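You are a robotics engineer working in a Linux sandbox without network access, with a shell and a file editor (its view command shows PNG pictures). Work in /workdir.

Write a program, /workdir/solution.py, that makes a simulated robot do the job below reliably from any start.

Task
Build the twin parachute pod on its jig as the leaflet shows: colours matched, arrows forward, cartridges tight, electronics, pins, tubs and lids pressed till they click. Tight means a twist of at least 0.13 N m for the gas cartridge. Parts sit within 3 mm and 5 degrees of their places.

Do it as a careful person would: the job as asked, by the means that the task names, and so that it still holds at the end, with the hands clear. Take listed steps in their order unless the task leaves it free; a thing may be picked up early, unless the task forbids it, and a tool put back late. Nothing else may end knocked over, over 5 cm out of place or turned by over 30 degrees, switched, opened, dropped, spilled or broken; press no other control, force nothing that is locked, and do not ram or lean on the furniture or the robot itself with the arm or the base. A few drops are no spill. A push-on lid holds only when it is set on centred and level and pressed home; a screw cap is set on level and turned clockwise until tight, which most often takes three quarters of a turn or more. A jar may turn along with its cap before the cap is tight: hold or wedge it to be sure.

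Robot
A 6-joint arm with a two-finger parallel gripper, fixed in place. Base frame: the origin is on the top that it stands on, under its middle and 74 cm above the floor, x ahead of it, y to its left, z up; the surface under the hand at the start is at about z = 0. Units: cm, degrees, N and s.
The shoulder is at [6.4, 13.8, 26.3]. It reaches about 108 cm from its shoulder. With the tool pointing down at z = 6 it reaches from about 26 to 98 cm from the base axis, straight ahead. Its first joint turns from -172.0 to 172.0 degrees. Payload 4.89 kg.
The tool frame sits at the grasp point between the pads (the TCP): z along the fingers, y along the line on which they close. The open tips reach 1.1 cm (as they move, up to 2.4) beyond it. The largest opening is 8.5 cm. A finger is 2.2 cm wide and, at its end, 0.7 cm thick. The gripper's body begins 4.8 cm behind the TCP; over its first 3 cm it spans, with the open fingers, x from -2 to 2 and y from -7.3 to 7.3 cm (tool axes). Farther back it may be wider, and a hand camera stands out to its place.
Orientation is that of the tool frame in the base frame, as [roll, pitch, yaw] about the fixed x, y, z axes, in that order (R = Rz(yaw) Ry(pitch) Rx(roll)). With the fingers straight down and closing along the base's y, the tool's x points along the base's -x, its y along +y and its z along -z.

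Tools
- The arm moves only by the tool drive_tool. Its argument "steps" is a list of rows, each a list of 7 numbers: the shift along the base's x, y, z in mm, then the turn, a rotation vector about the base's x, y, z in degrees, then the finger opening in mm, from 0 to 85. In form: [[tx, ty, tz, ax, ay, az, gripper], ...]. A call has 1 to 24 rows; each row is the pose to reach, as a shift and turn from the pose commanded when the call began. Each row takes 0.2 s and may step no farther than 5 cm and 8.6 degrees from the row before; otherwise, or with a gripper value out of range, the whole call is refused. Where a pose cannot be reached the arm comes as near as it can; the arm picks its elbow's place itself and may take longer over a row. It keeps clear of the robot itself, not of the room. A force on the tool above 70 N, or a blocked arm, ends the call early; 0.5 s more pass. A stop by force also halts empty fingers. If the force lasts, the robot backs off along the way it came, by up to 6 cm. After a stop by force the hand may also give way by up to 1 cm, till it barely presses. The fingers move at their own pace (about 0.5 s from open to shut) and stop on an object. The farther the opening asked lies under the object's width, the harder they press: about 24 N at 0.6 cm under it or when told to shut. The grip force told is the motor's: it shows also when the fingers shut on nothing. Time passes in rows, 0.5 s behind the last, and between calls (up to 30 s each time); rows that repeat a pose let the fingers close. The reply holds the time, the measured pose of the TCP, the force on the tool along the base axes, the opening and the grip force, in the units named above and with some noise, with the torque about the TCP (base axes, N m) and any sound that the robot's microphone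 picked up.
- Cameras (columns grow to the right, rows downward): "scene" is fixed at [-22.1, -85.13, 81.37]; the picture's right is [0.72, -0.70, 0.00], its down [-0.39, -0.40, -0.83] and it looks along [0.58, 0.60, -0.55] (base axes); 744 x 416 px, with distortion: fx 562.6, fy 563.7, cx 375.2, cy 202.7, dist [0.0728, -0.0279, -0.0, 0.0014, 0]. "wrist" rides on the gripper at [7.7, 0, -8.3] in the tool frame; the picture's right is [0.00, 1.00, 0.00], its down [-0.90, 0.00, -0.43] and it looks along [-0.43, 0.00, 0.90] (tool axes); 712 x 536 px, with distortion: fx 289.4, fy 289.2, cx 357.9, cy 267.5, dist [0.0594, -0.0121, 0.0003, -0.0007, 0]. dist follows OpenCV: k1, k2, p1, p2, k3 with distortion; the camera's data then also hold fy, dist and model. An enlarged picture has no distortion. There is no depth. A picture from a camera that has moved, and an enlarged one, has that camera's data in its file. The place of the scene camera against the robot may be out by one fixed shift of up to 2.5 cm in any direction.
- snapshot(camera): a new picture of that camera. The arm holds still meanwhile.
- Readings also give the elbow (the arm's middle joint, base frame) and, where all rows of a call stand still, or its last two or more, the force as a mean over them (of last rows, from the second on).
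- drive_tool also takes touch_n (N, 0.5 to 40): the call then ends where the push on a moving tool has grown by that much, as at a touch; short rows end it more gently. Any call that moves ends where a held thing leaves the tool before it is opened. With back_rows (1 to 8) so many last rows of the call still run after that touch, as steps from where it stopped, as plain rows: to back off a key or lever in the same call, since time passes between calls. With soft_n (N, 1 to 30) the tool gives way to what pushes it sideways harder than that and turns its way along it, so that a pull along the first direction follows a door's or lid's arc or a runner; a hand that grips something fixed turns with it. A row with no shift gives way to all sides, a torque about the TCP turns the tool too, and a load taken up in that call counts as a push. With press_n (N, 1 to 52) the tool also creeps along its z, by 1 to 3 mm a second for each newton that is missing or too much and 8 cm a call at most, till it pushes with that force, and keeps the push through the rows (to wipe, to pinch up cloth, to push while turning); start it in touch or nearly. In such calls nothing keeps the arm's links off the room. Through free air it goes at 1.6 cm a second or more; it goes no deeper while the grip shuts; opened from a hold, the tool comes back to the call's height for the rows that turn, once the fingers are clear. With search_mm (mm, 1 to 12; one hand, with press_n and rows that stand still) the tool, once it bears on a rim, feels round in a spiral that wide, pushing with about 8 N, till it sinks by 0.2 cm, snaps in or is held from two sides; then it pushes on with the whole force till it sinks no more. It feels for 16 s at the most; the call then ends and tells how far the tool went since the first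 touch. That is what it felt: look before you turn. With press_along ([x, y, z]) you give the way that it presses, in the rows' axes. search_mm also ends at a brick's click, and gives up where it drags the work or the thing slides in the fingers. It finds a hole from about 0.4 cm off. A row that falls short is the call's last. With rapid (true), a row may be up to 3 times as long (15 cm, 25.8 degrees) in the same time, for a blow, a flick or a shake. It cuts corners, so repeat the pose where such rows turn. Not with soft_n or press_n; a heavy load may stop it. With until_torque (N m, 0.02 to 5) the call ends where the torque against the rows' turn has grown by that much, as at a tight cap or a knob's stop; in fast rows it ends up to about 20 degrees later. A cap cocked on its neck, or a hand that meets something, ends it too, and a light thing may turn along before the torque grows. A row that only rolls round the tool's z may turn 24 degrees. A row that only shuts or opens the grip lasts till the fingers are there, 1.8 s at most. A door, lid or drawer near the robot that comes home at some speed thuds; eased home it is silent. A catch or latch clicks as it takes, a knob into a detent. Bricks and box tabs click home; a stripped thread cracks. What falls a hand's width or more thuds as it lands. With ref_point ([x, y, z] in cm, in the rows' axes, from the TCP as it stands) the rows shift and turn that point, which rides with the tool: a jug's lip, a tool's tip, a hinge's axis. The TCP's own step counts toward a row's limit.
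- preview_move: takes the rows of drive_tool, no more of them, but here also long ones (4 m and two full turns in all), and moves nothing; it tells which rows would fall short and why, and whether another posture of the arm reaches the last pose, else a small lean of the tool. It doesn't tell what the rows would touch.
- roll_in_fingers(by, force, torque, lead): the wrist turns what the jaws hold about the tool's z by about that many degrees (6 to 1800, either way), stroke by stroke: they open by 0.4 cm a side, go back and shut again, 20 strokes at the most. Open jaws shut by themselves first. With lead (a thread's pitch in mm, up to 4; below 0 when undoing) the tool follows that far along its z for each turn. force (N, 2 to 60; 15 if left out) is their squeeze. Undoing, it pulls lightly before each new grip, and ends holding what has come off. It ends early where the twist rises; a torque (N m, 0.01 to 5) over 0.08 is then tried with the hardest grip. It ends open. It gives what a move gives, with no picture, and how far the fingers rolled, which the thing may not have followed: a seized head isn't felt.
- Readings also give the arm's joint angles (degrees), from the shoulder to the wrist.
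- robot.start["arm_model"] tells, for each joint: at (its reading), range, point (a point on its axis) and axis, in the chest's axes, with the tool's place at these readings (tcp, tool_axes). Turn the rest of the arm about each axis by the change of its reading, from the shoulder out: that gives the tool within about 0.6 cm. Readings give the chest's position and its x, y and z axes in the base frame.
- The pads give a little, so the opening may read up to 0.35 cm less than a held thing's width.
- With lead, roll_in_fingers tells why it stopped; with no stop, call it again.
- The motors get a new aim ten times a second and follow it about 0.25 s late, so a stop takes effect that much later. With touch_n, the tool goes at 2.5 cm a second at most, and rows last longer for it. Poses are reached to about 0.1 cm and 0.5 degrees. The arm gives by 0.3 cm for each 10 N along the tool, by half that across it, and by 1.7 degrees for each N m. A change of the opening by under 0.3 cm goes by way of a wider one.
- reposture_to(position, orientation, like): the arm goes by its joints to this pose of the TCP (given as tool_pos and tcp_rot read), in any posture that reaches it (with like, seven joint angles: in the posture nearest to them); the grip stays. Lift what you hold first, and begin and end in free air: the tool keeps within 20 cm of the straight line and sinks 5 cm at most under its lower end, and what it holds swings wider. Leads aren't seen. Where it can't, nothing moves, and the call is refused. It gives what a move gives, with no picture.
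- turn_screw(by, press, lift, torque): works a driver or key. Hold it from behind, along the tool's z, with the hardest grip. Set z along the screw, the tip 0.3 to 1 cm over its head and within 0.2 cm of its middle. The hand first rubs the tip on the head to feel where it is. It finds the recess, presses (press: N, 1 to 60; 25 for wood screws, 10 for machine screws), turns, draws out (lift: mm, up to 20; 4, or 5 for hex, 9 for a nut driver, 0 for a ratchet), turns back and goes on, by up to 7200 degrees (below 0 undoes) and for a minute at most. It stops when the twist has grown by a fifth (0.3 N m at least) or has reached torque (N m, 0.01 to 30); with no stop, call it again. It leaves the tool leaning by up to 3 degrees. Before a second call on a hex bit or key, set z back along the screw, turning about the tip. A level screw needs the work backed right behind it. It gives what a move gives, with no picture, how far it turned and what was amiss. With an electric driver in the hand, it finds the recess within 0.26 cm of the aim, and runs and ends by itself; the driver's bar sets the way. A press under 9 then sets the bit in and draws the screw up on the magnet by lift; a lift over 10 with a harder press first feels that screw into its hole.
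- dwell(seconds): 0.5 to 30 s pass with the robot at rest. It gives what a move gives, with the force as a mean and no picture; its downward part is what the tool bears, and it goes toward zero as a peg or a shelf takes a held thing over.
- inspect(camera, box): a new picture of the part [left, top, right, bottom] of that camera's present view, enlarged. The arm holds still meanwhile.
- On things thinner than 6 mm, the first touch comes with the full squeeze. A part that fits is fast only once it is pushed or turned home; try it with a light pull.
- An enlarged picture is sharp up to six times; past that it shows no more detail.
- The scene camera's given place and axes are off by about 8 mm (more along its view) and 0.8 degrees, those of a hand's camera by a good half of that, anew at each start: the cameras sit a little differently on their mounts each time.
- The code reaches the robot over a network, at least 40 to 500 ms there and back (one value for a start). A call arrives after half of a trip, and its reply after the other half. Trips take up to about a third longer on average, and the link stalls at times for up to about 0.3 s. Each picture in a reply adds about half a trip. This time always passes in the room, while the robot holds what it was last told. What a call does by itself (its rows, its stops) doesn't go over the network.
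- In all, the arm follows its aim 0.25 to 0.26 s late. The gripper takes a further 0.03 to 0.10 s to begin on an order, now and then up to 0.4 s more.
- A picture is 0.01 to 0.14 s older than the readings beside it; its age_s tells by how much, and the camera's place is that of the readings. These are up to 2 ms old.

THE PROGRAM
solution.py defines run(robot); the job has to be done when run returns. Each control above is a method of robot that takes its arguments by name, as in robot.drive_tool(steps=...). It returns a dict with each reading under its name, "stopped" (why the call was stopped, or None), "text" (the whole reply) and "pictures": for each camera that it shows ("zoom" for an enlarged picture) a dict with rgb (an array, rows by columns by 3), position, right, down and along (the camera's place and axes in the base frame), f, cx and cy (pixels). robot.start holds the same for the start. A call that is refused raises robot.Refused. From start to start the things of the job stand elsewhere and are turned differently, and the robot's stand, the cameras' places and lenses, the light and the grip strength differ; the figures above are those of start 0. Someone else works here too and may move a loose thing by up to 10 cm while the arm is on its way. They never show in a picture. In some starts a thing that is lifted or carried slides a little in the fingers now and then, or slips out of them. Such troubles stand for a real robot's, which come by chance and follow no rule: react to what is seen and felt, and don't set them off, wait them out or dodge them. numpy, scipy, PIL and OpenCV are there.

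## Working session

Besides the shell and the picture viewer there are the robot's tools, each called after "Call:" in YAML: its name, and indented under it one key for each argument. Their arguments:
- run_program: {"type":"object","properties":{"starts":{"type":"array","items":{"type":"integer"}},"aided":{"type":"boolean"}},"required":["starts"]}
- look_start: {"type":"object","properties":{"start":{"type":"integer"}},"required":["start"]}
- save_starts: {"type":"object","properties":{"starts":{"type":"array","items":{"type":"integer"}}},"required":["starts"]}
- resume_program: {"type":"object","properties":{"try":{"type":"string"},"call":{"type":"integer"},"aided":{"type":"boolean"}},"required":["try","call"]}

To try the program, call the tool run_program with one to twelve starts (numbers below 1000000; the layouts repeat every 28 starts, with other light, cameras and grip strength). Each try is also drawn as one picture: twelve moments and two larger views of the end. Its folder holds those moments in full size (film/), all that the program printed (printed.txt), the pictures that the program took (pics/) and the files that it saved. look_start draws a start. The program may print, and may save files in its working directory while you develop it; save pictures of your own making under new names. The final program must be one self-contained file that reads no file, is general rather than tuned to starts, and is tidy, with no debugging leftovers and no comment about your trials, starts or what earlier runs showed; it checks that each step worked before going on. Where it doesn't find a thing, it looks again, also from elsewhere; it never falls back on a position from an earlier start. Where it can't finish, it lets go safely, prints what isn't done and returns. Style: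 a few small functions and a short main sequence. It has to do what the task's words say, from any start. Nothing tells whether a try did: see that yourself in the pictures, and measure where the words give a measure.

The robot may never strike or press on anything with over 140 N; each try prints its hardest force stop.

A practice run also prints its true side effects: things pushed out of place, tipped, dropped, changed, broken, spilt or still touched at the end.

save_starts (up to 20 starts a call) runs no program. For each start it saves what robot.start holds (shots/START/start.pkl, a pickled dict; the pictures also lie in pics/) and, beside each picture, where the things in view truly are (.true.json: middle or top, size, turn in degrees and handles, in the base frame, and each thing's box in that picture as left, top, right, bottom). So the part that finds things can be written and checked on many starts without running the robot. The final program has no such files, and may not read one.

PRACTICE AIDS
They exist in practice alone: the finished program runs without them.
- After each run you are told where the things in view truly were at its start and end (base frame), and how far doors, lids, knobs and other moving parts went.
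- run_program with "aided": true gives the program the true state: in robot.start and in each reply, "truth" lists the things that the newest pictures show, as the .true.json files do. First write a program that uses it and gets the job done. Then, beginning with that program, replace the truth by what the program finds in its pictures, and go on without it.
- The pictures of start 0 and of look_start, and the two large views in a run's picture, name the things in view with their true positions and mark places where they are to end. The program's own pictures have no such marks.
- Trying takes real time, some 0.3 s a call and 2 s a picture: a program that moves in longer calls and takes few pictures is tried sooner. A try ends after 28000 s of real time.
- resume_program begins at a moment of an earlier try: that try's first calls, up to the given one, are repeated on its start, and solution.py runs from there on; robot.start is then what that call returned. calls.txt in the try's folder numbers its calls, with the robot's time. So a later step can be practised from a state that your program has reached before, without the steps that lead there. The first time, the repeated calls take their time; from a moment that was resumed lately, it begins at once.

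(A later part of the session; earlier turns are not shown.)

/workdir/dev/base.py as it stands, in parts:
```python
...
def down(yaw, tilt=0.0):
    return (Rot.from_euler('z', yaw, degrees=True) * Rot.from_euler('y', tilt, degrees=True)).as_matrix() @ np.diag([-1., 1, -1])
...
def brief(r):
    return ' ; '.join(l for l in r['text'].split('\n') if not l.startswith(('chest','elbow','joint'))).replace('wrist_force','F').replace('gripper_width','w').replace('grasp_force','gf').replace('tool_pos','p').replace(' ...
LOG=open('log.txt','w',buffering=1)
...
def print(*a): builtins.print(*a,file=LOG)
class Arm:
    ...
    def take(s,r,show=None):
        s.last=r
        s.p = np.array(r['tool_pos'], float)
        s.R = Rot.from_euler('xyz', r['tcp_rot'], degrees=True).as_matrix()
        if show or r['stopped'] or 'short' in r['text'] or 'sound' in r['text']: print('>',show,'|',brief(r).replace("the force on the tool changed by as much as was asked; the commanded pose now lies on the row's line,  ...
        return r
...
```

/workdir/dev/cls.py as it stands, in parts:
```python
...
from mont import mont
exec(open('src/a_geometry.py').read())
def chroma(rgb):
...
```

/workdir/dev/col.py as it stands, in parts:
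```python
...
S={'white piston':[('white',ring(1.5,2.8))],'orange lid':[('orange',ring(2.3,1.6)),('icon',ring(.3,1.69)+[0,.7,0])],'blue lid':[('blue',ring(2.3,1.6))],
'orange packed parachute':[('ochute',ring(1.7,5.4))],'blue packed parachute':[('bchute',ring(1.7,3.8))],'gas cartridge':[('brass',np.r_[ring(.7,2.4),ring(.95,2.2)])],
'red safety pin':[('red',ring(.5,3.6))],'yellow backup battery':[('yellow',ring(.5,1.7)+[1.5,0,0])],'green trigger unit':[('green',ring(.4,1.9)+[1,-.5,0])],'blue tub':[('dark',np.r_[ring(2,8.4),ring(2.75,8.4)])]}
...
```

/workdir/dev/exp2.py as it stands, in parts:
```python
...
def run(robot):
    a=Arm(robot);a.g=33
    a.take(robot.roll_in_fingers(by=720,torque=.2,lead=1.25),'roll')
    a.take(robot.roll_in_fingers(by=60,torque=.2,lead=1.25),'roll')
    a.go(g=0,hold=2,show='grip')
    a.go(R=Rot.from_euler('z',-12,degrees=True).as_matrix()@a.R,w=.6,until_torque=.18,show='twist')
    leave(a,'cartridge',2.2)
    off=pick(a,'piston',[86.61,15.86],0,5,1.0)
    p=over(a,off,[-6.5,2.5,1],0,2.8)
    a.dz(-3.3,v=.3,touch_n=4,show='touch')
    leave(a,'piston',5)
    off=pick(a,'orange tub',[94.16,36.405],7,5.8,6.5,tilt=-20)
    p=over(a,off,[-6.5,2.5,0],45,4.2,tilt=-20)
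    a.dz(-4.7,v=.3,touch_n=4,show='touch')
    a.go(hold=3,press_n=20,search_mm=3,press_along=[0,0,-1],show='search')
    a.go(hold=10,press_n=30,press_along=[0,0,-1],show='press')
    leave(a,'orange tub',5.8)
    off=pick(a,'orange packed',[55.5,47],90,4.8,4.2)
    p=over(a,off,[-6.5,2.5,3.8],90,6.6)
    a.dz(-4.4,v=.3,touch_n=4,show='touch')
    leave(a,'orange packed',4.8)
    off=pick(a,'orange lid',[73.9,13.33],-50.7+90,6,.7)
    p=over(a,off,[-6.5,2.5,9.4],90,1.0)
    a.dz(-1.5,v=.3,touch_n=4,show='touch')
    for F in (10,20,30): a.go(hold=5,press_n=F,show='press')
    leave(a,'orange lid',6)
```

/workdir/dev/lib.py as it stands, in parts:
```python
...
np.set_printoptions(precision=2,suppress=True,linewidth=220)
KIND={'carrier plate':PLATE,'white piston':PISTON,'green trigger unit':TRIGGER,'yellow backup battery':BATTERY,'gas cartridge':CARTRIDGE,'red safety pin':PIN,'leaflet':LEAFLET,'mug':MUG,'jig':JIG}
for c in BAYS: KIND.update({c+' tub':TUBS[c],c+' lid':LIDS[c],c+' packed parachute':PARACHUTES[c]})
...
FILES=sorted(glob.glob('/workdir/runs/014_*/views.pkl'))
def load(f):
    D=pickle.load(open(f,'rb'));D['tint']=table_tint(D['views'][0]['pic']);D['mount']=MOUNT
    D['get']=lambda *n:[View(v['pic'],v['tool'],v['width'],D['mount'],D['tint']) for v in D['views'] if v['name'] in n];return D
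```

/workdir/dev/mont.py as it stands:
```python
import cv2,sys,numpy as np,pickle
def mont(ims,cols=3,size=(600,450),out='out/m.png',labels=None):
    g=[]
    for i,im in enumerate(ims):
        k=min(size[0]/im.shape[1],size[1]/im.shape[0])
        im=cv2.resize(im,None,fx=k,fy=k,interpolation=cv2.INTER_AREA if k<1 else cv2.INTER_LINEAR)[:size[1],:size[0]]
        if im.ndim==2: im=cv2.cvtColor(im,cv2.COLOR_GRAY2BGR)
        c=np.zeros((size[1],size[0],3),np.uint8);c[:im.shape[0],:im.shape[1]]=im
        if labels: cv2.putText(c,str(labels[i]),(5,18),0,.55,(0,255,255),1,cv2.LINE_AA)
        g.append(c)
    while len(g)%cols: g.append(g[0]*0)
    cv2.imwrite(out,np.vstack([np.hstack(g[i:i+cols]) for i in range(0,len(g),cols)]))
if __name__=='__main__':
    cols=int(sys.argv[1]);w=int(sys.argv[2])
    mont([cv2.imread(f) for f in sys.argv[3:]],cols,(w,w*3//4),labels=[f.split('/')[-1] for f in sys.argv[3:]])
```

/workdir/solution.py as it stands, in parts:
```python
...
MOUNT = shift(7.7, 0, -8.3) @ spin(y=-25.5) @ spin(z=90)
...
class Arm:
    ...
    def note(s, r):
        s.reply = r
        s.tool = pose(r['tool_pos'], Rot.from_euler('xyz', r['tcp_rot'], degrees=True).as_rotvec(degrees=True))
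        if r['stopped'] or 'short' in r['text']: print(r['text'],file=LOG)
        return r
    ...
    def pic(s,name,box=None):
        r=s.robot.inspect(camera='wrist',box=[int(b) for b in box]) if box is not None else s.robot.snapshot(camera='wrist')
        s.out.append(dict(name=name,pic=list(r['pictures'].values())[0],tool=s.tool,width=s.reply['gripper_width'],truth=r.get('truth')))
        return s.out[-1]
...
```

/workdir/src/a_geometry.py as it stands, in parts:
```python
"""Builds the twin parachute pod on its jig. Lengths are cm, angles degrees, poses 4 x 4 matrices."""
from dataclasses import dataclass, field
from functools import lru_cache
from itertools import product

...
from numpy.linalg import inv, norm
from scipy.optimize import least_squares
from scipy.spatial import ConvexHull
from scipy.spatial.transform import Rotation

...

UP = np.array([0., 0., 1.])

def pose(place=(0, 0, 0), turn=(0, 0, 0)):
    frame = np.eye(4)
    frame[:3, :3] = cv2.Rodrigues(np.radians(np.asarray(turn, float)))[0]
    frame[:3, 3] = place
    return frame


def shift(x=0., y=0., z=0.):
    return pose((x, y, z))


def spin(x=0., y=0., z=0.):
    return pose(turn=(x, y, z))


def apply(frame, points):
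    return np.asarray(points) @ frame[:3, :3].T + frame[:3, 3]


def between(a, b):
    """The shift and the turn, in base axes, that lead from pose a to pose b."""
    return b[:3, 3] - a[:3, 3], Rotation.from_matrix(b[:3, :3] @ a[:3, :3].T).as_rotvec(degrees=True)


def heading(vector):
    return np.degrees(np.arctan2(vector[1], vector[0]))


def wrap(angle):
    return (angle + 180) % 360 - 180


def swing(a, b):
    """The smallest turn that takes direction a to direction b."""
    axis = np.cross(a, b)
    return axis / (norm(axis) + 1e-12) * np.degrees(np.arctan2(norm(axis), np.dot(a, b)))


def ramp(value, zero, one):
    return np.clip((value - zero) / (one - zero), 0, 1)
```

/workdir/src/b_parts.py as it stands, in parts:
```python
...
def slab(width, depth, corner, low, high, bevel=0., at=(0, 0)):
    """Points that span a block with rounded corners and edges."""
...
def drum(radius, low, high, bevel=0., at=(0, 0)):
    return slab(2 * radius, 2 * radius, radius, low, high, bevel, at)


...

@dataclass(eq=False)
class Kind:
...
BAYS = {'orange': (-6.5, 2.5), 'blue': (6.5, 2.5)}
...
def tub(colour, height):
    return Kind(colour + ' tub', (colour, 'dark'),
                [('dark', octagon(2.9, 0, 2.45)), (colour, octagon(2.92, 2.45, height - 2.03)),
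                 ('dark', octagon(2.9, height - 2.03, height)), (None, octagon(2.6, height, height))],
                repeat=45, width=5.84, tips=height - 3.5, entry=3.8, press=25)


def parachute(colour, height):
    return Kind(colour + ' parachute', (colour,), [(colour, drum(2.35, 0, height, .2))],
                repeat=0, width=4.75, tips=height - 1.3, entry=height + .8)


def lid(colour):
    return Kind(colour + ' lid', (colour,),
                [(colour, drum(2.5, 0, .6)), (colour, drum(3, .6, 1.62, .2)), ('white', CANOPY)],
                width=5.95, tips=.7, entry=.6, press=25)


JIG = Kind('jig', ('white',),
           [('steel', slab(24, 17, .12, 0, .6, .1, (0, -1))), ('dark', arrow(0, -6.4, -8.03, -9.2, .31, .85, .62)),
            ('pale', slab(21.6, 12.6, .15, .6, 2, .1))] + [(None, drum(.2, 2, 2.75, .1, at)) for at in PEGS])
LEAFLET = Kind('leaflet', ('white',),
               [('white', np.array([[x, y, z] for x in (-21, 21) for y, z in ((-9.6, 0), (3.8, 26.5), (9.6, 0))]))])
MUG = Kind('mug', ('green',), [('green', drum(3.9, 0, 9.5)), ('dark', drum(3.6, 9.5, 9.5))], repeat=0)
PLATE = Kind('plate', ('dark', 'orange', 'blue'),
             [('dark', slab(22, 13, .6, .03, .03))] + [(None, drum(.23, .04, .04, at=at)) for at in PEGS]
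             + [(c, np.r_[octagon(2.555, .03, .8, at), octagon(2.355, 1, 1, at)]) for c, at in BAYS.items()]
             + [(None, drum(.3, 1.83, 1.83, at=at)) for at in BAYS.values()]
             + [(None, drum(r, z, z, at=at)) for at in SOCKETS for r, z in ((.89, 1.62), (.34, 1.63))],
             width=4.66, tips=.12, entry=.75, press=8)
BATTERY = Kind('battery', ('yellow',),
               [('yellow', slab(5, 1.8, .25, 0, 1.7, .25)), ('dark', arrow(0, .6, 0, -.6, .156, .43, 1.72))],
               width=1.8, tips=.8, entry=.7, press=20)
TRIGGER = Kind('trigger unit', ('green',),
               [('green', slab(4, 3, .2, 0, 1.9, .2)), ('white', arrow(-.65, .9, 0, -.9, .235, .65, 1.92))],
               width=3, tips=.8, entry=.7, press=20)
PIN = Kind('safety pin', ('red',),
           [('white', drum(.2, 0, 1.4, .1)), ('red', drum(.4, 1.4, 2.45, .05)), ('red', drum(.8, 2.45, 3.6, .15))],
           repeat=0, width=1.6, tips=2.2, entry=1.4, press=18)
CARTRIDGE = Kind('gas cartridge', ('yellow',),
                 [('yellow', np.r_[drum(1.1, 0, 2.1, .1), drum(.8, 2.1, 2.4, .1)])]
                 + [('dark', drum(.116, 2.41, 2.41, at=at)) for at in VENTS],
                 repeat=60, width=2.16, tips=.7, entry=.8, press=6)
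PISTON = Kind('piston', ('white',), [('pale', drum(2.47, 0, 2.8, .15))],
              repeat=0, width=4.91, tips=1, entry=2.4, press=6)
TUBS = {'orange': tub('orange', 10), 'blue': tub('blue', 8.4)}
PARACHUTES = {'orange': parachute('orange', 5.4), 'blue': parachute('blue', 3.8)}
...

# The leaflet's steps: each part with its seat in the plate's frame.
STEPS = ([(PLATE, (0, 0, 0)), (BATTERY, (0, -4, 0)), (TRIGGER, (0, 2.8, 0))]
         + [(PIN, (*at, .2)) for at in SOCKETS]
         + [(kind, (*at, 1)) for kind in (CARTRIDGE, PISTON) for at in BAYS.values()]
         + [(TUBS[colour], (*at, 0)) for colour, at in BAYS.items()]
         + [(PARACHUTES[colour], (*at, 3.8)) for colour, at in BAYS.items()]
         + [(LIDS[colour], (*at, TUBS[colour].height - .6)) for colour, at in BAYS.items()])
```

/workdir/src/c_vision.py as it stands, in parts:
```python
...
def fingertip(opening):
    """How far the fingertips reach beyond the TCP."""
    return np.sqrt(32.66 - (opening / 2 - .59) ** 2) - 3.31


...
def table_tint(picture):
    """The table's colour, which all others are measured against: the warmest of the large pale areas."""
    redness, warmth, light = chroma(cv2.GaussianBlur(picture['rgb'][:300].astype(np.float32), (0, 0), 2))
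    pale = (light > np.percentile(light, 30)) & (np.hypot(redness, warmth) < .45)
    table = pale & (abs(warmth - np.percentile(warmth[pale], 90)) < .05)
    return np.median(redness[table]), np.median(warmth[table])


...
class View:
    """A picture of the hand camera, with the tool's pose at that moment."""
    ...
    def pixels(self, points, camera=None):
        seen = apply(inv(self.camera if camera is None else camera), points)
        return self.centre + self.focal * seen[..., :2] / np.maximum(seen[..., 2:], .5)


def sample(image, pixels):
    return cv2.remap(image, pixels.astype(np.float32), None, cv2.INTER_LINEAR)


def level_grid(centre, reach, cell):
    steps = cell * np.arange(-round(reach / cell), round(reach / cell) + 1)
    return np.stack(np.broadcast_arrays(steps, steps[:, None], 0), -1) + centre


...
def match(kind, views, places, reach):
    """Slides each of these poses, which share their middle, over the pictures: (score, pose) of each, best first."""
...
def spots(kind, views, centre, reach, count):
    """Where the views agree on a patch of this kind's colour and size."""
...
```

View /workdir/out/a.png

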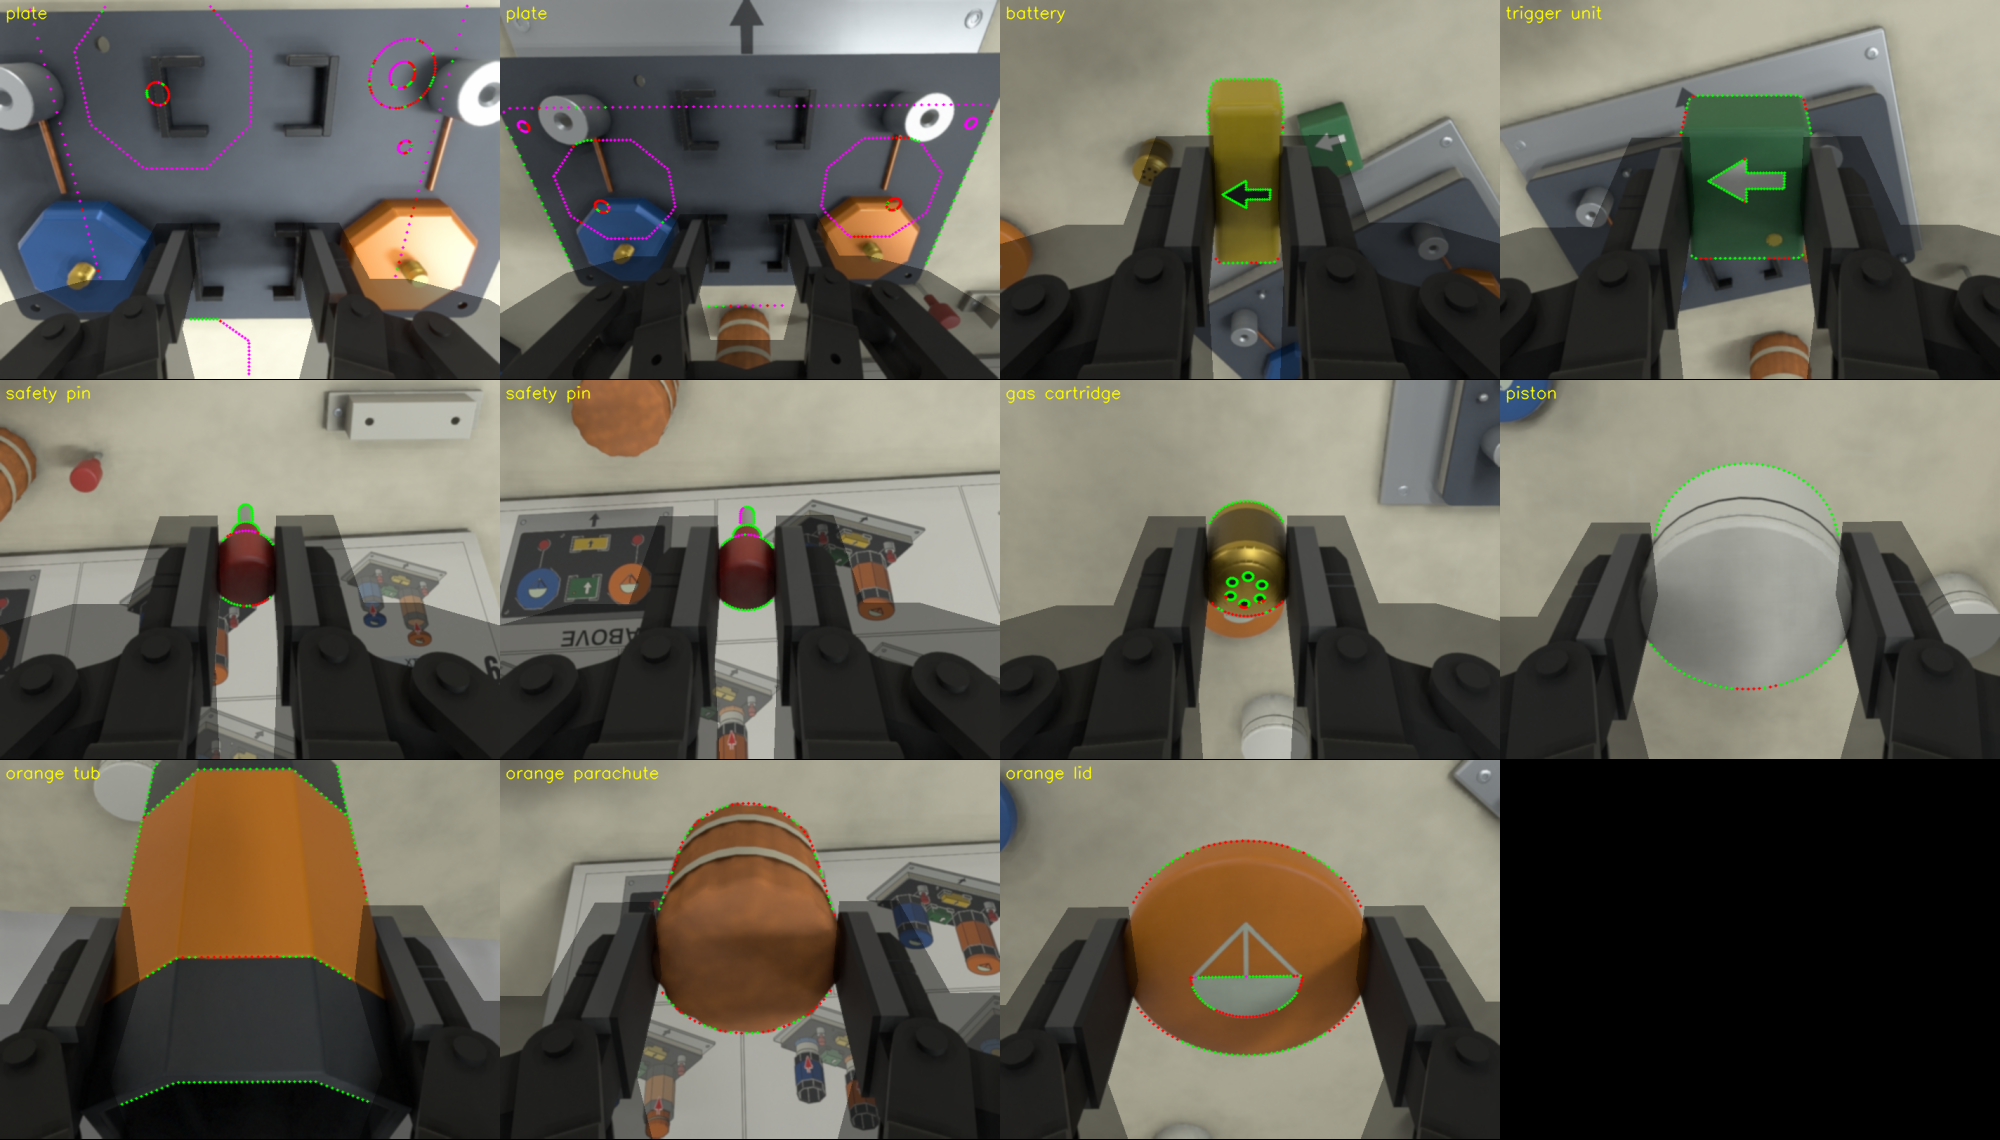

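```bash
cd /workdir && python3 - <<'E'
import json,pickle,numpy as np
for s in range(28):
    t=json.load(open(f'shots/{s}/pics/000_scene.true.json'))['things']
    odd=[(o['name'][:12],o['tilt'],o['foot_top_z'][0]) for o in t if (o['tilt'] or o['foot_top_z'][0]>.05)]
    m=[o for o in t if o['name']=='mug']
    d=min(np.hypot(*np.subtract(o['centre'],m[0]['centre'])[:2]) for o in t if o['name'] not in('mug','leaflet')) if m else -1
    print(s,round(d),*['%s:%s/%s'%o for o in odd])
E
cat > dev/t12.py <<'E'
exec(open('dev/lib.py').read())
cal=pickle.load(open('out/cal.pkl','rb'));ims=[]
for f in FILES[1:3]+FILES[5:6]+FILES[7:8]:
    D=load(f);D['mount']=cal[f]['mount'];J=cal[f]['jig'];V=D['get']('wide');J[2,3]=0
    g=apply(J,level_grid([0,0,.8],66,.14)[150:-170][::-1]);acc=0;ws=1e-9
    for v in V:
        p=v.pixels(g);w=sample(v.open,p)*(v.camera[2,3]/norm(g-v.camera[:3,3],axis=2))**40;acc+=sample(v.rgb,p)*w[...,None];ws+=w
    im=(acc/ws[...,None]*1.3).clip(0,255).astype(np.uint8)[...,::-1].copy()
    ims.append(im)
mont(ims,2,(943,623),'out/a.png')
E
python3 dev/t12.py
```

```text
0 -1 carrier plat:9/0.0 red safety p:0/0.5
1 25 carrier plat:7/0.0 red safety p:0/0.6
2 -1 carrier plat:0/1.8 red safety p:0/0.6
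3 -1 carrier plat:0/1.8
4 -1 carrier plat:8/0.0
5 -1 carrier plat:9/0.0 red safety p:76/-0.8
6 -1 red safety p:0/0.5
7 -1 carrier plat:0/1.8
8 -1 carrier plat:0/1.8 red safety p:0/0.6
9 -1 carrier plat:1/1.6
10 -1 carrier plat:0/1.8
11 25 carrier plat:8/0.3
12 -1 carrier plat:6/0.0 red safety p:0/0.5
13 -1 carrier plat:6/0.0
14 -1 carrier plat:0/1.8
15 -1 carrier plat:7/0.0
16 -1 carrier plat:6/0.0
17 -1 carrier plat:0/1.8
18 -1 carrier plat:6/0.0
19 -1 carrier plat:11/0.0 red safety p:0/0.6
20 -1 carrier plat:10/0.0 red safety p:0/0.5
21 -1 carrier plat:2/0.0
22 -1 carrier plat:0/1.8
23 -1 carrier plat:0/1.8
24 -1 carrier plat:0/1.8
25 -1 carrier plat:4/1.3 red safety p:92/-0.3
26 -1 carrier plat:3/0.0
27 -1 carrier plat:0/1.8
```

View /workdir/out/a.png

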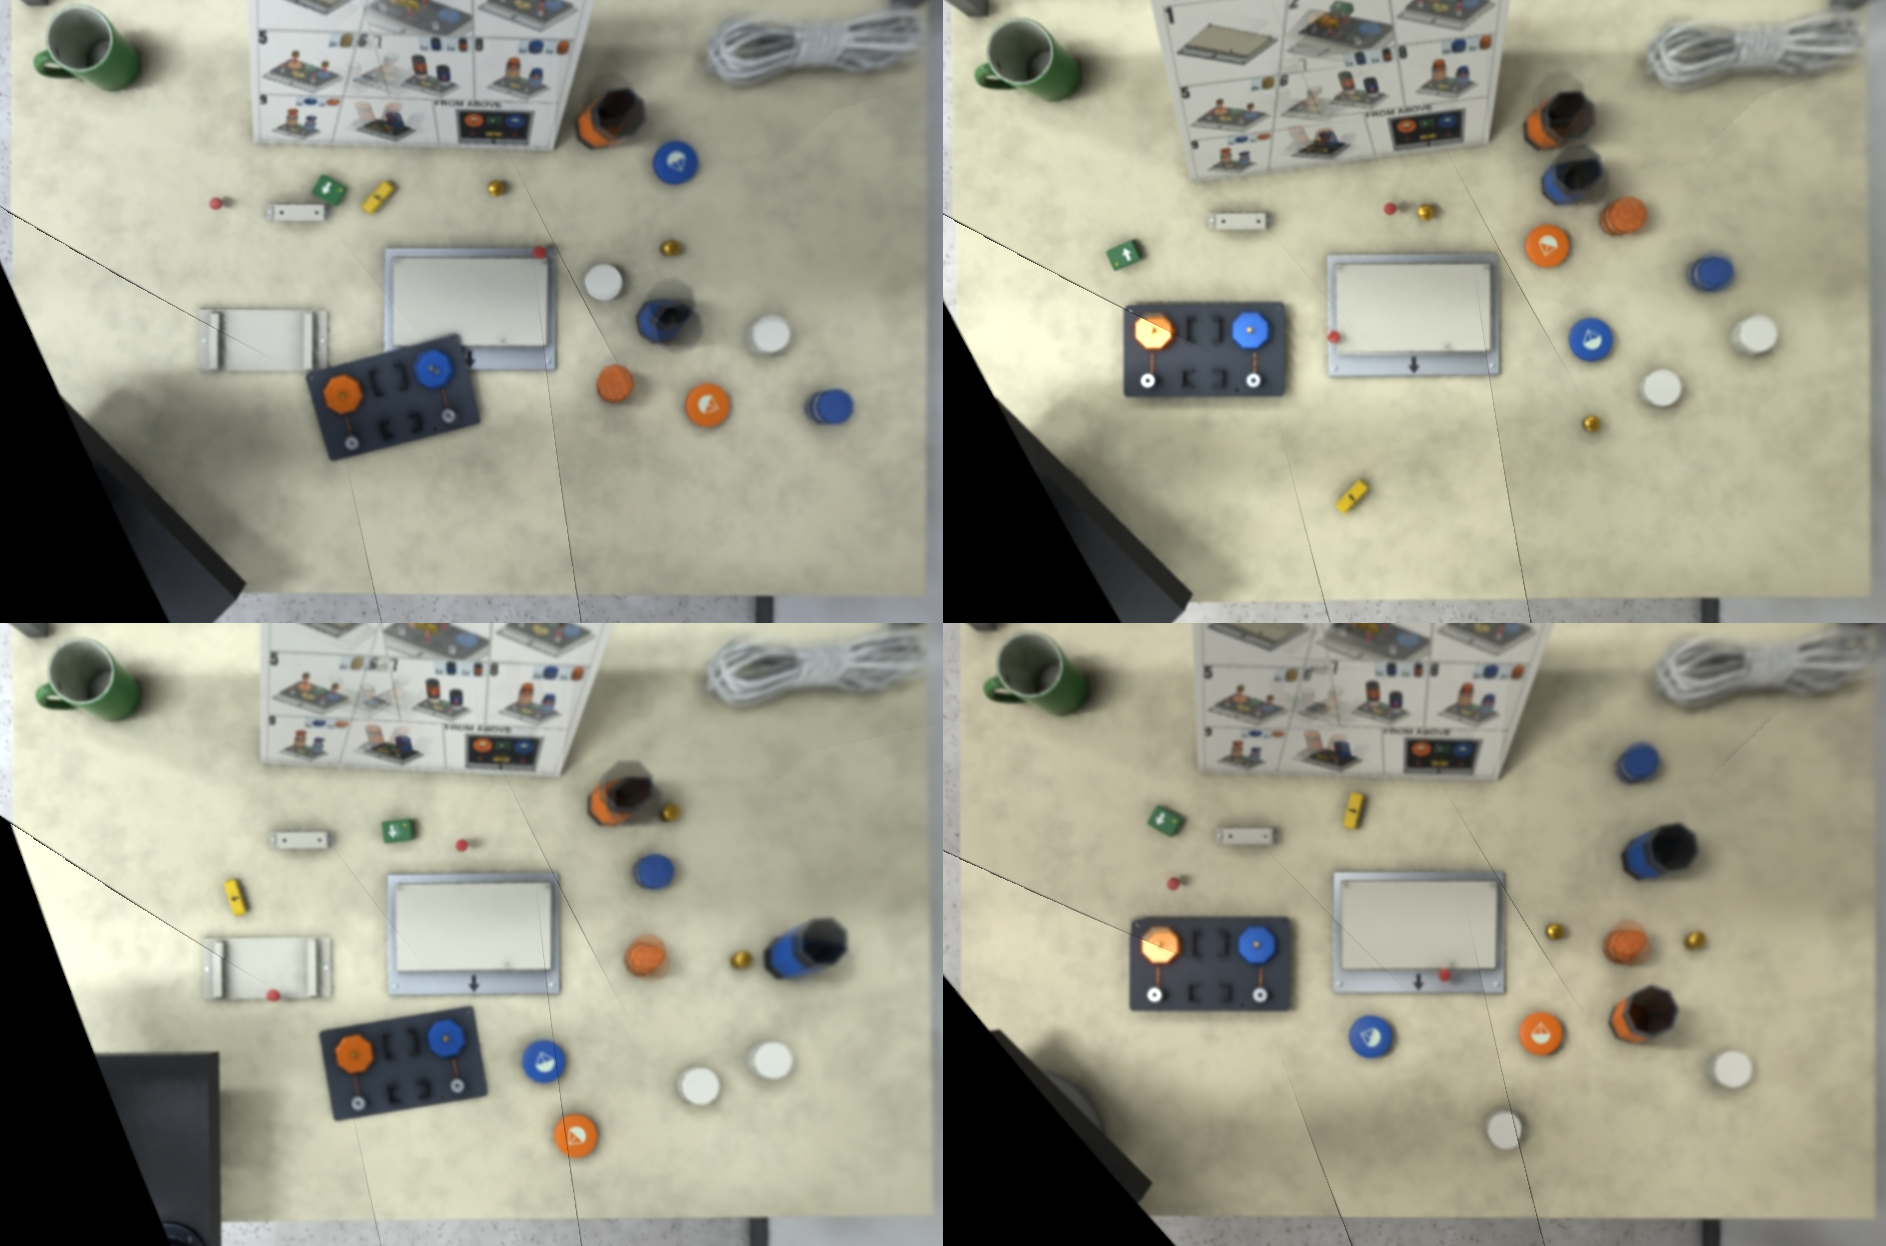

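```bash
cd /workdir && python3 - <<'E'
s=open('src/a_geometry.py').read()
s=s.replace("from dataclasses import dataclass, field\nfrom functools import lru_cache\n","from dataclasses import dataclass\n").replace("from scipy.optimize import least_squares\nfrom scipy.spatial import ConvexHull\n","")
s=s.replace('''def ramp(''','''def lean(frame):
    return np.degrees(np.arccos(np.clip(frame[2, 2], -1, 1)))


def apart(a, b):
    """The level distance between two poses."""
    return norm(a[:2, 3] - b[:2, 3])


def ramp(''')
open('src/a_geometry.py','w').write(s)
s=open('src/b_parts.py').read()
a=s.index('@dataclass');b=s.index('PEGS =')
s=s[:a]+'''FACES = np.array([(spin(z=around) @ spin(y=-rise))[:3, 0]
                  for around, rise in product(np.arange(0, 360, 22.5), (0, 30, 60))] + [UP, -UP])


@dataclass(eq=False)
class Kind:
    """A sort of thing, in its own frame: the origin at its foot, z up, its front toward -y."""
    name: str
    colours: tuple          # the colours along its outline
    pieces: list            # (colour, points) of its convex pieces; without a colour only their edges are used
    repeat: float = 360     # it looks the same after this turn; 0 if it is round
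    sides: int = 24         # from how many sides it can be gripped
    tips: float = 0         # the height of the fingertips when it is gripped
    slant: float = 40       # how far the hand may lean while it seats it
    entry: float = 0        # how far over its seat it begins to engage
    slack: float = .3       # how far over its seat it may be when the hand has done its part
    clicks: bool = False

    def __post_init__(self):
        self.points = np.vstack([points for _, points in self.pieces])
        self.height = self.points[:, 2].max()
        self.radius = norm(self.points[:, :2], axis=1).max()
        self.middle = UP * self.height / 2
        self.size = norm(self.points - self.middle, axis=1).max()
        self.bounds = np.array([(points @ FACES.T).max(0) for _, points in self.pieces])


@dataclass(eq=False)
class Thing:
    kind: Kind
    place: np.ndarray
    score: float = 0

    @property
    def middle(self):
        return apply(self.place, self.kind.middle)

    @property
    def points(self):
        return apply(self.place, self.kind.points)


'''+s[b:]
s=s.replace("repeat=45, width=5.84, tips=height - 3.5, entry=3.8, press=25)","repeat=45, sides=8, tips=height - 3.5, slant=50, entry=3.8, clicks=True)")
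s=s.replace("repeat=0, width=4.75, tips=height - 1.3, entry=height + .8)","repeat=0, tips=height - 1.5, slant=50, entry=height + .8, slack=2.9)")
s=s.replace("width=5.95, tips=.7, entry=.6, press=25)","tips=.7, slant=30, entry=.6, clicks=True)")
s=s.replace("width=4.66, tips=.12, entry=.75, press=8)","sides=2, tips=.12, slant=20, entry=.75)")
s=s.replace("width=1.8, tips=.8, entry=.7, press=20)","sides=4, tips=.8, entry=.7, clicks=True)")
s=s.replace("width=3, tips=.8, entry=.7, press=20)","sides=4, tips=.8, entry=.7, clicks=True)")
s=s.replace("repeat=0, width=1.6, tips=2.2, entry=1.4, press=18)","repeat=0, tips=2.2, slant=50, entry=1.4, clicks=True)")
s=s.replace("repeat=60, width=2.16, tips=.7, entry=.8, press=6)","repeat=60, tips=.7, slant=0, entry=.8, slack=.62)")
s=s.replace("[('pale', drum(2.47, 0, 2.8, .15))],\n              repeat=0, width=4.91, tips=1, entry=2.4, press=6)","[('pale', drum(2.47, 0, 2.8, .15))], repeat=0, tips=1, entry=2.4)")
s=s.replace("(3.8, 26.5)","(6.5, 26.5)")
a=s.index('MUG =');b=s.index('PLATE =')
s=s[:a]+s[b:]
s=s.replace('''
# The leaflet's steps''','''CLIPS, CLIPS_WIDTH = shift(y=2.2) @ spin(z=90), 4.66

# What the arm has to keep clear of: the robot's stand, and the bench's furniture in the jig's frame.
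STAND = Kind('robot stand', (), [(None, slab(36, 40, 0, 0, 5, at=(-5, 0))), (None, drum(6.5, 0, 150, at=(-12, -13)))])
FURNITURE = [Kind(name, (), [(None, slab(width, depth, 0, 0, height, at=at)) for width, depth, height, at in blocks])
             for name, blocks in {'pegboard': [(140, 30, 150, (0, 56))], 'wall': [(30, 200, 200, (83, 0))],
                                  'mug': [(14, 10, 10, (-53, 33))], 'rope': [(30, 10, 5, (48, 35))],
                                  'pin holder': [(8.4, 2.6, 1.8, (-24.3, 12))],
                                  'plate stand': [(18, 9, .5, (-29, -5.5)), (1.8, 8, 1.8, (-35.6, -5.5)),
                                                  (1.8, 8, 1.8, (-22.6, -5.5))]}.items()]

# The leaflet's steps''')
open('src/b_parts.py','w').write(s)
E
cat > src/d_finding.py <<'E'
# ---------------------------------------------------------------- finding things

def resting(kind, attitude, at):
    """The pose in which a thing, turned like this, rests with its middle over that point."""
    points = apply(attitude, kind.points - kind.middle)
    return pose(at - UP * points[:, 2].min()) @ attitude @ pose(-kind.middle)


def attitudes(kind):
    """The ways a thing can rest, the upright one first, each with the turns about the vertical that differ."""
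    yield np.eye(4), np.arange(0, kind.repeat or 1, 15)
    if kind is PIN:
        yield spin(y=80), range(0, 360, 15)
    elif kind.sides == 4:
        yield from ((spin(x=roll), range(0, 360, 15)) for roll in (90, -90, 180))
    elif kind.height > 2:
        yield spin(y=90), range(0, 360, 15)


def refine(thing, views, reach, tilt=.1):
    """Fits a thing's pose to the views and gives the share of its contours that agree."""
    spread = max(reach, .5)
    support, thing.place, _ = fit(thing.kind, thing.place, views, [spread] * 3 + [tilt, tilt, 10], reach)
    return support


def recognise(kind, views, at, reach):
    """The likeliest pose of a thing of this kind near a point."""
    outline = kind.points[::7] * 1.2 + at
    views = sorted(views, key=lambda view: norm(view.camera[:3, 3] - at)
                   * (2 - sample(view.open, view.pixels(outline)[None]).mean()) ** 4)[:3]
    best = Thing(kind, pose(at))
    for attitude, turns in attitudes(kind):
        score, place = match(kind, views, [resting(kind, spin(z=turn) @ attitude, at) for turn in turns], reach)[0]
        if score > .25:
            thing = Thing(kind, place)
            support = refine(thing, views, 2, 6) if kind is PLATE else refine(thing, views, .5, .1 + lean(place) / 30)
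            thing.score = score * (.3 + .7 * support) * (.85 if lean(place) > 1 else 1)
            best = max(best, thing, key=lambda found: found.score)
        if score < .12 or best.score > .6:
            break
    return best


def detect(kinds, views, centre, reach, count):
    """The things of these kinds that the views show around a point, the surest first."""
    found = [recognise(kind, views, np.r_[spot, centre[2]], .7 * kind.radius + 1.5)
             for kind in dict.fromkeys(kinds) for spot in spots(kind, views, centre, reach, count)]
    return sorted((thing for thing in found if thing.score > .18), key=lambda thing: -thing.score)


E
cat > src/e_reach.py <<'E'
# ---------------------------------------------------------------- reach and clearance

SHOULDER = np.array([6., 0., 26.3])
DOWN = spin(y=180)
STRETCH = 80.8


def posture(tool):
    """For a pose of the tool: how far the arm is stretched, the wrist's roll, and spheres that cover the arm."""
    out = apply(tool, -24.2 * UP) - SHOULDER
    turn = np.arctan2(out[1], out[0]) - np.arcsin(min(1, 13.4 / norm(out[:2])))
    left = np.array([-np.sin(turn), np.cos(turn), 0])
    link = np.cross(tool[:3, 2], left)
    link /= norm(link)
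    span = out - 10 * link - 13.4 * left
    stretch = norm(span)
    along = (stretch ** 2 + 42.5 ** 2 - 39.2 ** 2) / (2 * stretch)
    elbow = (span * along + np.cross(span, left) * np.sqrt(max(0, 42.5 ** 2 - along ** 2))) / stretch
    middles = np.r_[np.linspace(elbow / 2, elbow, 3) + 13.8 * left, np.linspace(elbow, span, 7), [span + 13.4 * left]]
    spheres = np.c_[middles + SHOULDER, [6, 6, 7.5, 7, 6, 6, 6, 6, 6, 6, 6]]
    return stretch * np.sign(span @ np.cross(left, UP)), heading((-link @ tool[:3, 0], link @ tool[:3, 1])), spheres


def hand_spheres(opening, load=None):
    """Spheres in the tool frame that cover the hand and what it holds."""
    gap, tip = opening / 2, fingertip(opening)
    finger = [(.55, gap + .45, tip - .55, .55), (.4, gap + .7, tip - 1.5, .75), (.4, gap + .7, tip - 2.8, .75),
              (0, gap + 1.4, tip - 5.2, 1.9), (0, 5.3, -7.5, 1.9), (0, 2, -7, 2.2)]
    spheres = sorted({(a * x, b * y, z, radius) for x, y, z, radius in finger for a in (-1, 1) for b in (-1, 1)})
    spheres += [(0, 0, -13, 4.3), (0, 0, -18, 4.3), (0, 0, -24.2, 5.5), (8.3, 0, -9.6, 2.6), (5, 0, -12, 2), (-4, 0, -10, 2)]
    if load:
        ticks = [np.linspace(along.min(), along.max(), 2 + int(np.ptp(along) / 3)) for along in load.kind.points.T]
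        spheres += [(*apply(load.place, point), 0) for point in product(*ticks)]
    return np.array(spheres)


def clearances(tools, hand, things):
    """For each pose of the tool, the least distance of hand and arm from each of the things."""
    spheres = np.array([np.r_[np.c_[apply(tool, hand[:, :3]), hand[:, 3]], posture(tool)[2]] for tool in tools])
    gaps = np.full((len(things), *spheres.shape[:2]), 4.)
    for gap, thing in zip(gaps, things):
        near = norm(spheres[..., :3] - thing.middle, axis=2) < thing.kind.size + spheres[..., 3] + 4
        heights = apply(inv(thing.place), spheres[near][:, :3]) @ FACES.T
        gap[near] = (heights[:, None] - thing.kind.bounds).max(2).min(1) - spheres[near][:, 3]
    return np.c_[gaps.min(2).T, (spheres[..., 2] - spheres[..., 3]).min(1)]


def strain(tools, opening, things):
    """How awkward this series of poses is; infinite where the arm cannot take one of them."""
    stretch, roll = np.array([posture(tool)[:2] for tool in tools]).T
    slant = 180 - lean(tools[0])
    if stretch.max() > STRETCH or stretch.min() < 12.5 or abs(roll).max() > 165 or slant > 62:
        return np.inf
    gaps = clearances(tools, hand_spheres(opening), things).min(0)
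    crowding = (2 * ramp(gaps, 1.5, 0) ** 2 + 60 * np.maximum(0, -gaps)).sum()
    return crowding + (slant / 25) ** 2 + (abs(roll).max() / 160) ** 4 + ramp(stretch.max(), STRETCH - 2, STRETCH)


def polar(tool):
    """A pose as radius, bearing and height from the shoulder, and the hand's lean and twist against that bearing."""
    out = tool[:3, 3] - SHOULDER
    local = spin(z=-heading(out)) @ tool
    slant = swing(-UP, local[:3, 2])
    twist, roll = heading(-(pose(turn=-slant) @ local)[:3, 0]), posture(tool)[1]
    return np.array([norm(out[:2]), heading(out), out[2], *slant[:2], wrap(twist + roll) - roll])


def unpolar(radius, bearing, height, slant_x, slant_y, twist):
    """The pose with these polar values, moved along the radius as far as the arm's reach demands."""
    while True:
        tool = pose(SHOULDER, UP * bearing) @ pose((radius, 0, height), (slant_x, slant_y, 0)) @ spin(z=twist) @ DOWN
        stretch = posture(tool)[0]
        if stretch <= STRETCH + .3 or radius < 30:
            return tool
        radius -= stretch - STRETCH


def sweep(start, end):
    """Poses from one set of polar values to another, one row apart."""
    change = end - start
    length = norm([change[0], np.radians(change[1]) * max(start[0], end[0]), change[2]])
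    turn = norm(change[3:5]) + abs(change[1] + change[5]) + abs(change[1]) * max(norm(start[3:5]), norm(end[3:5])) / 57
    return [unpolar(*values) for values in np.linspace(start, end, int(max(length / 3.8, turn / 7.2)) + 2)]


def route(start, goal, hand, things, floor):
    """The lowest clear way up, across and down, with the tool no lower than floor while it crosses."""
    first, last = polar(start), polar(goal)
    best, least = None, np.inf
    for rise, detour in sorted(product(range(0, 37, 3), (0, -12, 12, -24, 24)), key=lambda way: way[0] + abs(way[1]) / 3):
        cost = rise + abs(detour) / 3
        if cost >= least:
            break
        level = max(floor, min(start[2, 3], goal[2, 3])) + rise - SHOULDER[2]
        up, over = (np.r_[end[:2], max(end[2], level), end[3:]] for end in (first, last))
        middle = (up + over) / 2 + [detour, 0, 0, 0, 0, 0]
        across = sweep(up, middle) + sweep(middle, over)[1:]
        cost += 40 * max(0, 2 - clearances(across, hand, things).min())
        cost += 40 * max(0, 12.5 - min(posture(tool)[0] for tool in across))
        if cost < least:
            best, least = sweep(first, up)[1:] + across + sweep(over, last), cost
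    return best


E
cat > src/f_arm.py <<'E'
# ---------------------------------------------------------------- the arm

class Setback(Exception):
    """Something went wrong that a new attempt may mend."""


class Arm:
    """The robot's controls, in poses."""

    def __init__(self, robot):
        self.robot, self.opening = robot, 8.5
        self.mount, self.tint = MOUNT, None
        self.load = None        # the held thing, with its place in the tool frame
        self.clicked = False
        self.note(robot.start)

    def note(self, reply):
        """Takes in a reply and gives why the call was stopped."""
        turn = Rotation.from_euler('xyz', reply['tcp_rot'], degrees=True).as_rotvec(degrees=True)
        self.tool, self.width = pose(reply['tool_pos'], turn), reply['gripper_width']
        self.clicked |= any(sound in str(reply.get('heard')) for sound in ('snap', 'click'))
        stopped = reply['stopped'] or ''
        if self.load and self.opening == 0 and ('left the tool' in stopped or self.width < .5):
            raise Setback(f'the {self.load.kind.name} left the fingers')
        return stopped

    def drive(self, poses, **options):
        for first in range(0, len(poses), 24):
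            moves = [between(self.tool, goal) for goal in poses[first:first + 24]]
            turns = max(norm(turn) for _, turn in moves) > .5
            rows = [[*(10 * step), *(turn * turns), 10 * self.opening] for step, turn in moves]
            stopped = self.note(self.robot.drive_tool(steps=np.array(rows).tolist(), **options))
            if stopped:
                return stopped
            if not options and norm(between(self.tool, poses[:first + 24][-1])[0]) > 1.2:
                return 'the pose is out of reach'
        return ''

    def follow(self, poses):
        """Moves through free air."""
        stopped = self.drive(poses + poses[-1:] * 2)
        if stopped:
            raise Setback(f'a move ended early: {stopped}')

    def line(self, goal, pace):
        step, turn = between(self.tool, goal)
        shares = np.linspace(0, 1, int(max(norm(step) / pace, norm(turn) / 6)) + 2)[1:]
        here = self.tool[:3, 3]
        return [pose(here + share * step, share * turn) @ pose(-here) @ self.tool for share in shares]

    def move(self, goal):
        self.follow(self.line(goal, 1.5))

    def settle(self, goal):
        for _ in range(3):
            self.move(goal)
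            if apart(self.tool, goal) < .07:
                break

    def feel(self, goal, force=4, pace=.3):
        """Moves gently toward a pose and tells whether it touched something on the way."""
        return bool(self.drive(self.line(goal, pace) + [goal], touch_n=force))

    def press(self, force, **options):
        return self.drive([self.tool] * 6, press_n=force, press_along=[0, 0, -1], **options)

    def grip(self, opening):
        self.opening = min(8.5, opening)
        self.drive([self.tool] * 3)

    def look(self, thing=None, margin=0.):
        """A view of the hand camera: all of it, or enlarged around a thing."""
        if thing:
            seen = apply(inv(self.tool @ self.mount), thing.points)
            pixels = 289.3 * seen[:, :2] / np.maximum(seen[:, 2:], 2) + [358, 267.5]
            spread = np.ptp(pixels, axis=0) * .55 + 289.3 * margin / seen[:, 2].mean()
            half = np.clip(max(spread * [.75, 1]), 45, 265) * np.array([4 / 3, 1])
            middle = np.clip((pixels.min(0) + pixels.max(0)) / 2, half, [711, 535] - half)
            reply = self.robot.inspect(camera='wrist', box=np.r_[middle - half, middle + half].astype(int).tolist())
        else:
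            reply = self.robot.snapshot(camera='wrist')
        picture = reply['pictures']['zoom' if thing else 'wrist']
        self.tint = self.tint or table_tint(picture)
        return View(picture, self.tool, self.width, self.mount, self.tint)


E
cat > src/g_bench.py <<'E'
# ---------------------------------------------------------------- the bench

class Bench:
    """What is known of the work place."""

    def __init__(self):
        self.jig = self.plate = self.leaflet = None
        self.fixed = [Thing(STAND, np.eye(4))]
        self.built, self.loose = [], []

    def things(self, without=None):
        return [thing for thing in self.fixed + self.built + self.loose + [self.leaflet] if thing not in (None, without)]

    def wanted(self):
        return [kind for kind, _ in STEPS[len(self.built):]]

    def is_loose(self, thing, others):
        """Whether a find is a part of its own, and not another look of a known thing or a picture on the leaflet."""
        if self.leaflet and (abs(apply(inv(self.leaflet.place), thing.middle)[:2]) < [21, 9]).all():
            return False
        taken = [(other.middle, other.kind.radius) for other in others + self.built[1:] if other.kind is not PLATE]
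        if thing.kind.colours[0] in BAYS:
            taken += [(apply(other.place, (*at, 0)), 3) for other in others + self.built if other.kind is PLATE
                      for at in BAYS.values()]
        return all(norm((thing.middle - at)[:2]) > .9 * max(radius, thing.kind.radius * (thing.kind is not PLATE))
                   for at, radius in taken)

    def free_spot(self, thing):
        """A bare place on the table, in easy reach, to set a thing down on."""
        grid = apply(self.jig.place, level_grid((0, 0, 0), 32, 2)).reshape(-1, 3)
        room = np.min([((apply(inv(other.place), grid) @ FACES[:-2:3].T)[:, None] - other.kind.bounds[:, :-2:3]).max(2).min(1)
                       if lean(other.place) < 20 else norm(grid - other.middle, axis=1) - other.kind.size
                       for other in self.things(thing)], 0)
        merit = (5 * np.minimum(room - thing.kind.size, 7) - abs(norm((grid - SHOULDER)[:, :2], axis=1) - 58) / 2
                 - norm(grid - self.jig.middle, axis=1) / 2 - norm(grid - thing.middle, axis=1) / 10)
        return grid[merit.argmax()]


def travel(arm, bench, goal):
    """Takes the hand, and what it holds, to a pose by a way that clears everything known."""
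    hand = hand_spheres(arm.width if arm.load else max(arm.opening, arm.width), arm.load)
    hang = max(tool[2, 3] - apply(tool, hand[:, :3])[:, 2].min() for tool in (arm.tool, goal))
    arm.follow(route(arm.tool, goal, hand, bench.things(), hang + (5.5 if arm.load else 8)))


def look_down_on(arm, bench, target, height):
    out = np.r_[target[:2], 0] - SHOULDER
    radius = np.clip(norm(out[:2]), 42, 68)
    pitch = 5 + np.degrees(np.arctan2(radius - norm(out[:2]), height))
    poses = [pose(SHOULDER, UP * (heading(out) + aside)) @ pose((radius + farther, 0, height - SHOULDER[2]), (0, pitch, 0))
             @ DOWN @ pose(-MOUNT[:3, 3]) for aside, farther in product((0, 12, -12), (0, 8, -8, 16))]
    costs = [strain([tool], 8.5, bench.things()) + k / 2 for k, tool in enumerate(poses)]
    travel(arm, bench, poses[np.argmin(costs)])
    return arm.look()


def find_jig(arm, bench):
    """Looks for the jig from above, first where the scene camera points, and places the bench's furniture by it."""
    scene = arm.robot.start['pictures']['scene']
    eye, along = np.array(scene['position']), np.array(scene['along'])
    bearing = heading(eye - along * eye[2] / along[2] - SHOULDER)
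    start = polar(arm.tool)
    arm.drive(sweep(start, start + [0, np.clip(bearing - start[1], -4, 4), 37 - arm.tool[2, 3], 0, 0, 0]))
    for aside, radius in ((0, 54), (20, 64), (-20, 44), (55, 54), (-55, 54)):
        arm.tint = None
        view = look_down_on(arm, bench, apply(pose(SHOULDER, UP * max(bearing + aside, -85)), (radius, 0, 0)), 62)
        foot = view.camera[:3, 3] * [1, 1, 0]
        score, place = match(JIG, [view], [pose(foot, UP * turn) for turn in range(0, 360, 5)], 40)[0]
        support, place, _ = fit(JIG, place, [view], [1, 1, .01, .01, .01, 5], 1.2)
        if score > .5 and support > .4:
            bench.jig = Thing(JIG, place)
            bench.fixed += [bench.jig] + [Thing(kind, place) for kind in FURNITURE]
            return
    raise Setback('the jig was not found')


def study(arm, bench, thing):
    """Looks at the jig or the plate on it from all sides, to learn both its pose and how the camera sits on the hand."""
    views = []
    for turn, slant, distance in ((-135, 12, 16), (-65, -15, 28), (0, 0, 13), (65, 15, 26), (135, -12, 17)):
        tool = pose(thing.middle, UP * (heading(thing.middle - SHOULDER) - 12 + turn)) @ spin(y=slant) @ shift(z=distance) @ DOWN
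        if strain([tool], 8.5, bench.things()) < 10:
            travel(arm, bench, tool)
            views.append(arm.look(thing, 1.5))
    for reach in (1, .25):
        support, thing.place, error = fit(thing.kind, thing.place, views, [1, 1, .5, 2, 2, 2], reach, calibrate=True)
        arm.mount = arm.mount @ error
    return support


def survey(arm, bench):
    """Looks over the whole bench for the leaflet and the parts that are still wanted."""
    jig = bench.jig.place
    views = [look_down_on(arm, bench, apply(jig, (x, y, 0)) + RANDOM.uniform(-4, 4, 3), 54)
             for x, y in ((-28, 16), (-28, -16), (2, -16), (32, -16), (32, 16), (2, 16))]
    place = match(LEAFLET, views, [jig @ pose((0, 30, 0), UP * turn) for turn in range(-24, 25, 4)], 25)[0][1]
    bench.leaflet = Thing(LEAFLET, fit(LEAFLET, place, views, [3, 3, .01, .01, .01, 5], 2.5)[1])
    bench.loose, wanted = [], bench.wanted()
    for thing in detect(wanted, views, jig[:3, 3], 60, 8):
        if thing.kind in wanted and bench.is_loose(thing, bench.loose):
            bench.loose.append(thing)
            wanted.remove(thing.kind)


def look_around(arm, bench, thing):
    """Seeks a part near the place where it no longer is, and forgets it if it is not there either."""
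    bench.loose.remove(thing)
    views = [look_down_on(arm, bench, thing.middle + RANDOM.uniform(-6, 6, 3), height) for height in (34, 42)]
    found = [other for other in detect([thing.kind], views, thing.middle * [1, 1, 0], 20, 4)
             if other.score > .35 and bench.is_loose(other, bench.loose)]
    bench.loose[:0] = found[:1]


def find(arm, bench, kind):
    for _ in range(3):
        for thing in bench.loose:
            if thing.kind is kind:
                return thing
        survey(arm, bench)
    raise Setback(f'no {kind.name} was found')


E
cat > src/h_grasp.py <<'E'
# ---------------------------------------------------------------- choosing a grip

@dataclass
class Grasp:
    frame: np.ndarray       # the tool in the part's frame
    width: float
    tilt: float
    goal: np.ndarray = None
    final: bool = True      # whether the goal is the part's seat

    @property
    def opening(self):
        return min(8.5, self.width + 1.2)


def grasps(thing):
    """The ways to grip a thing where it is, with the fingers closing along a level line."""
    kind, upright = thing.kind, lean(thing.place) < 35
    for side, tilt in product(np.arange(kind.sides) * 360 / kind.sides, range(-150, 151, 10)):
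        across = (CLIPS if kind is PLATE else np.eye(4)) @ spin(z=side)
        if abs((thing.place @ across)[2, 1]) > .35 or upright and abs(tilt) > 50:
            continue
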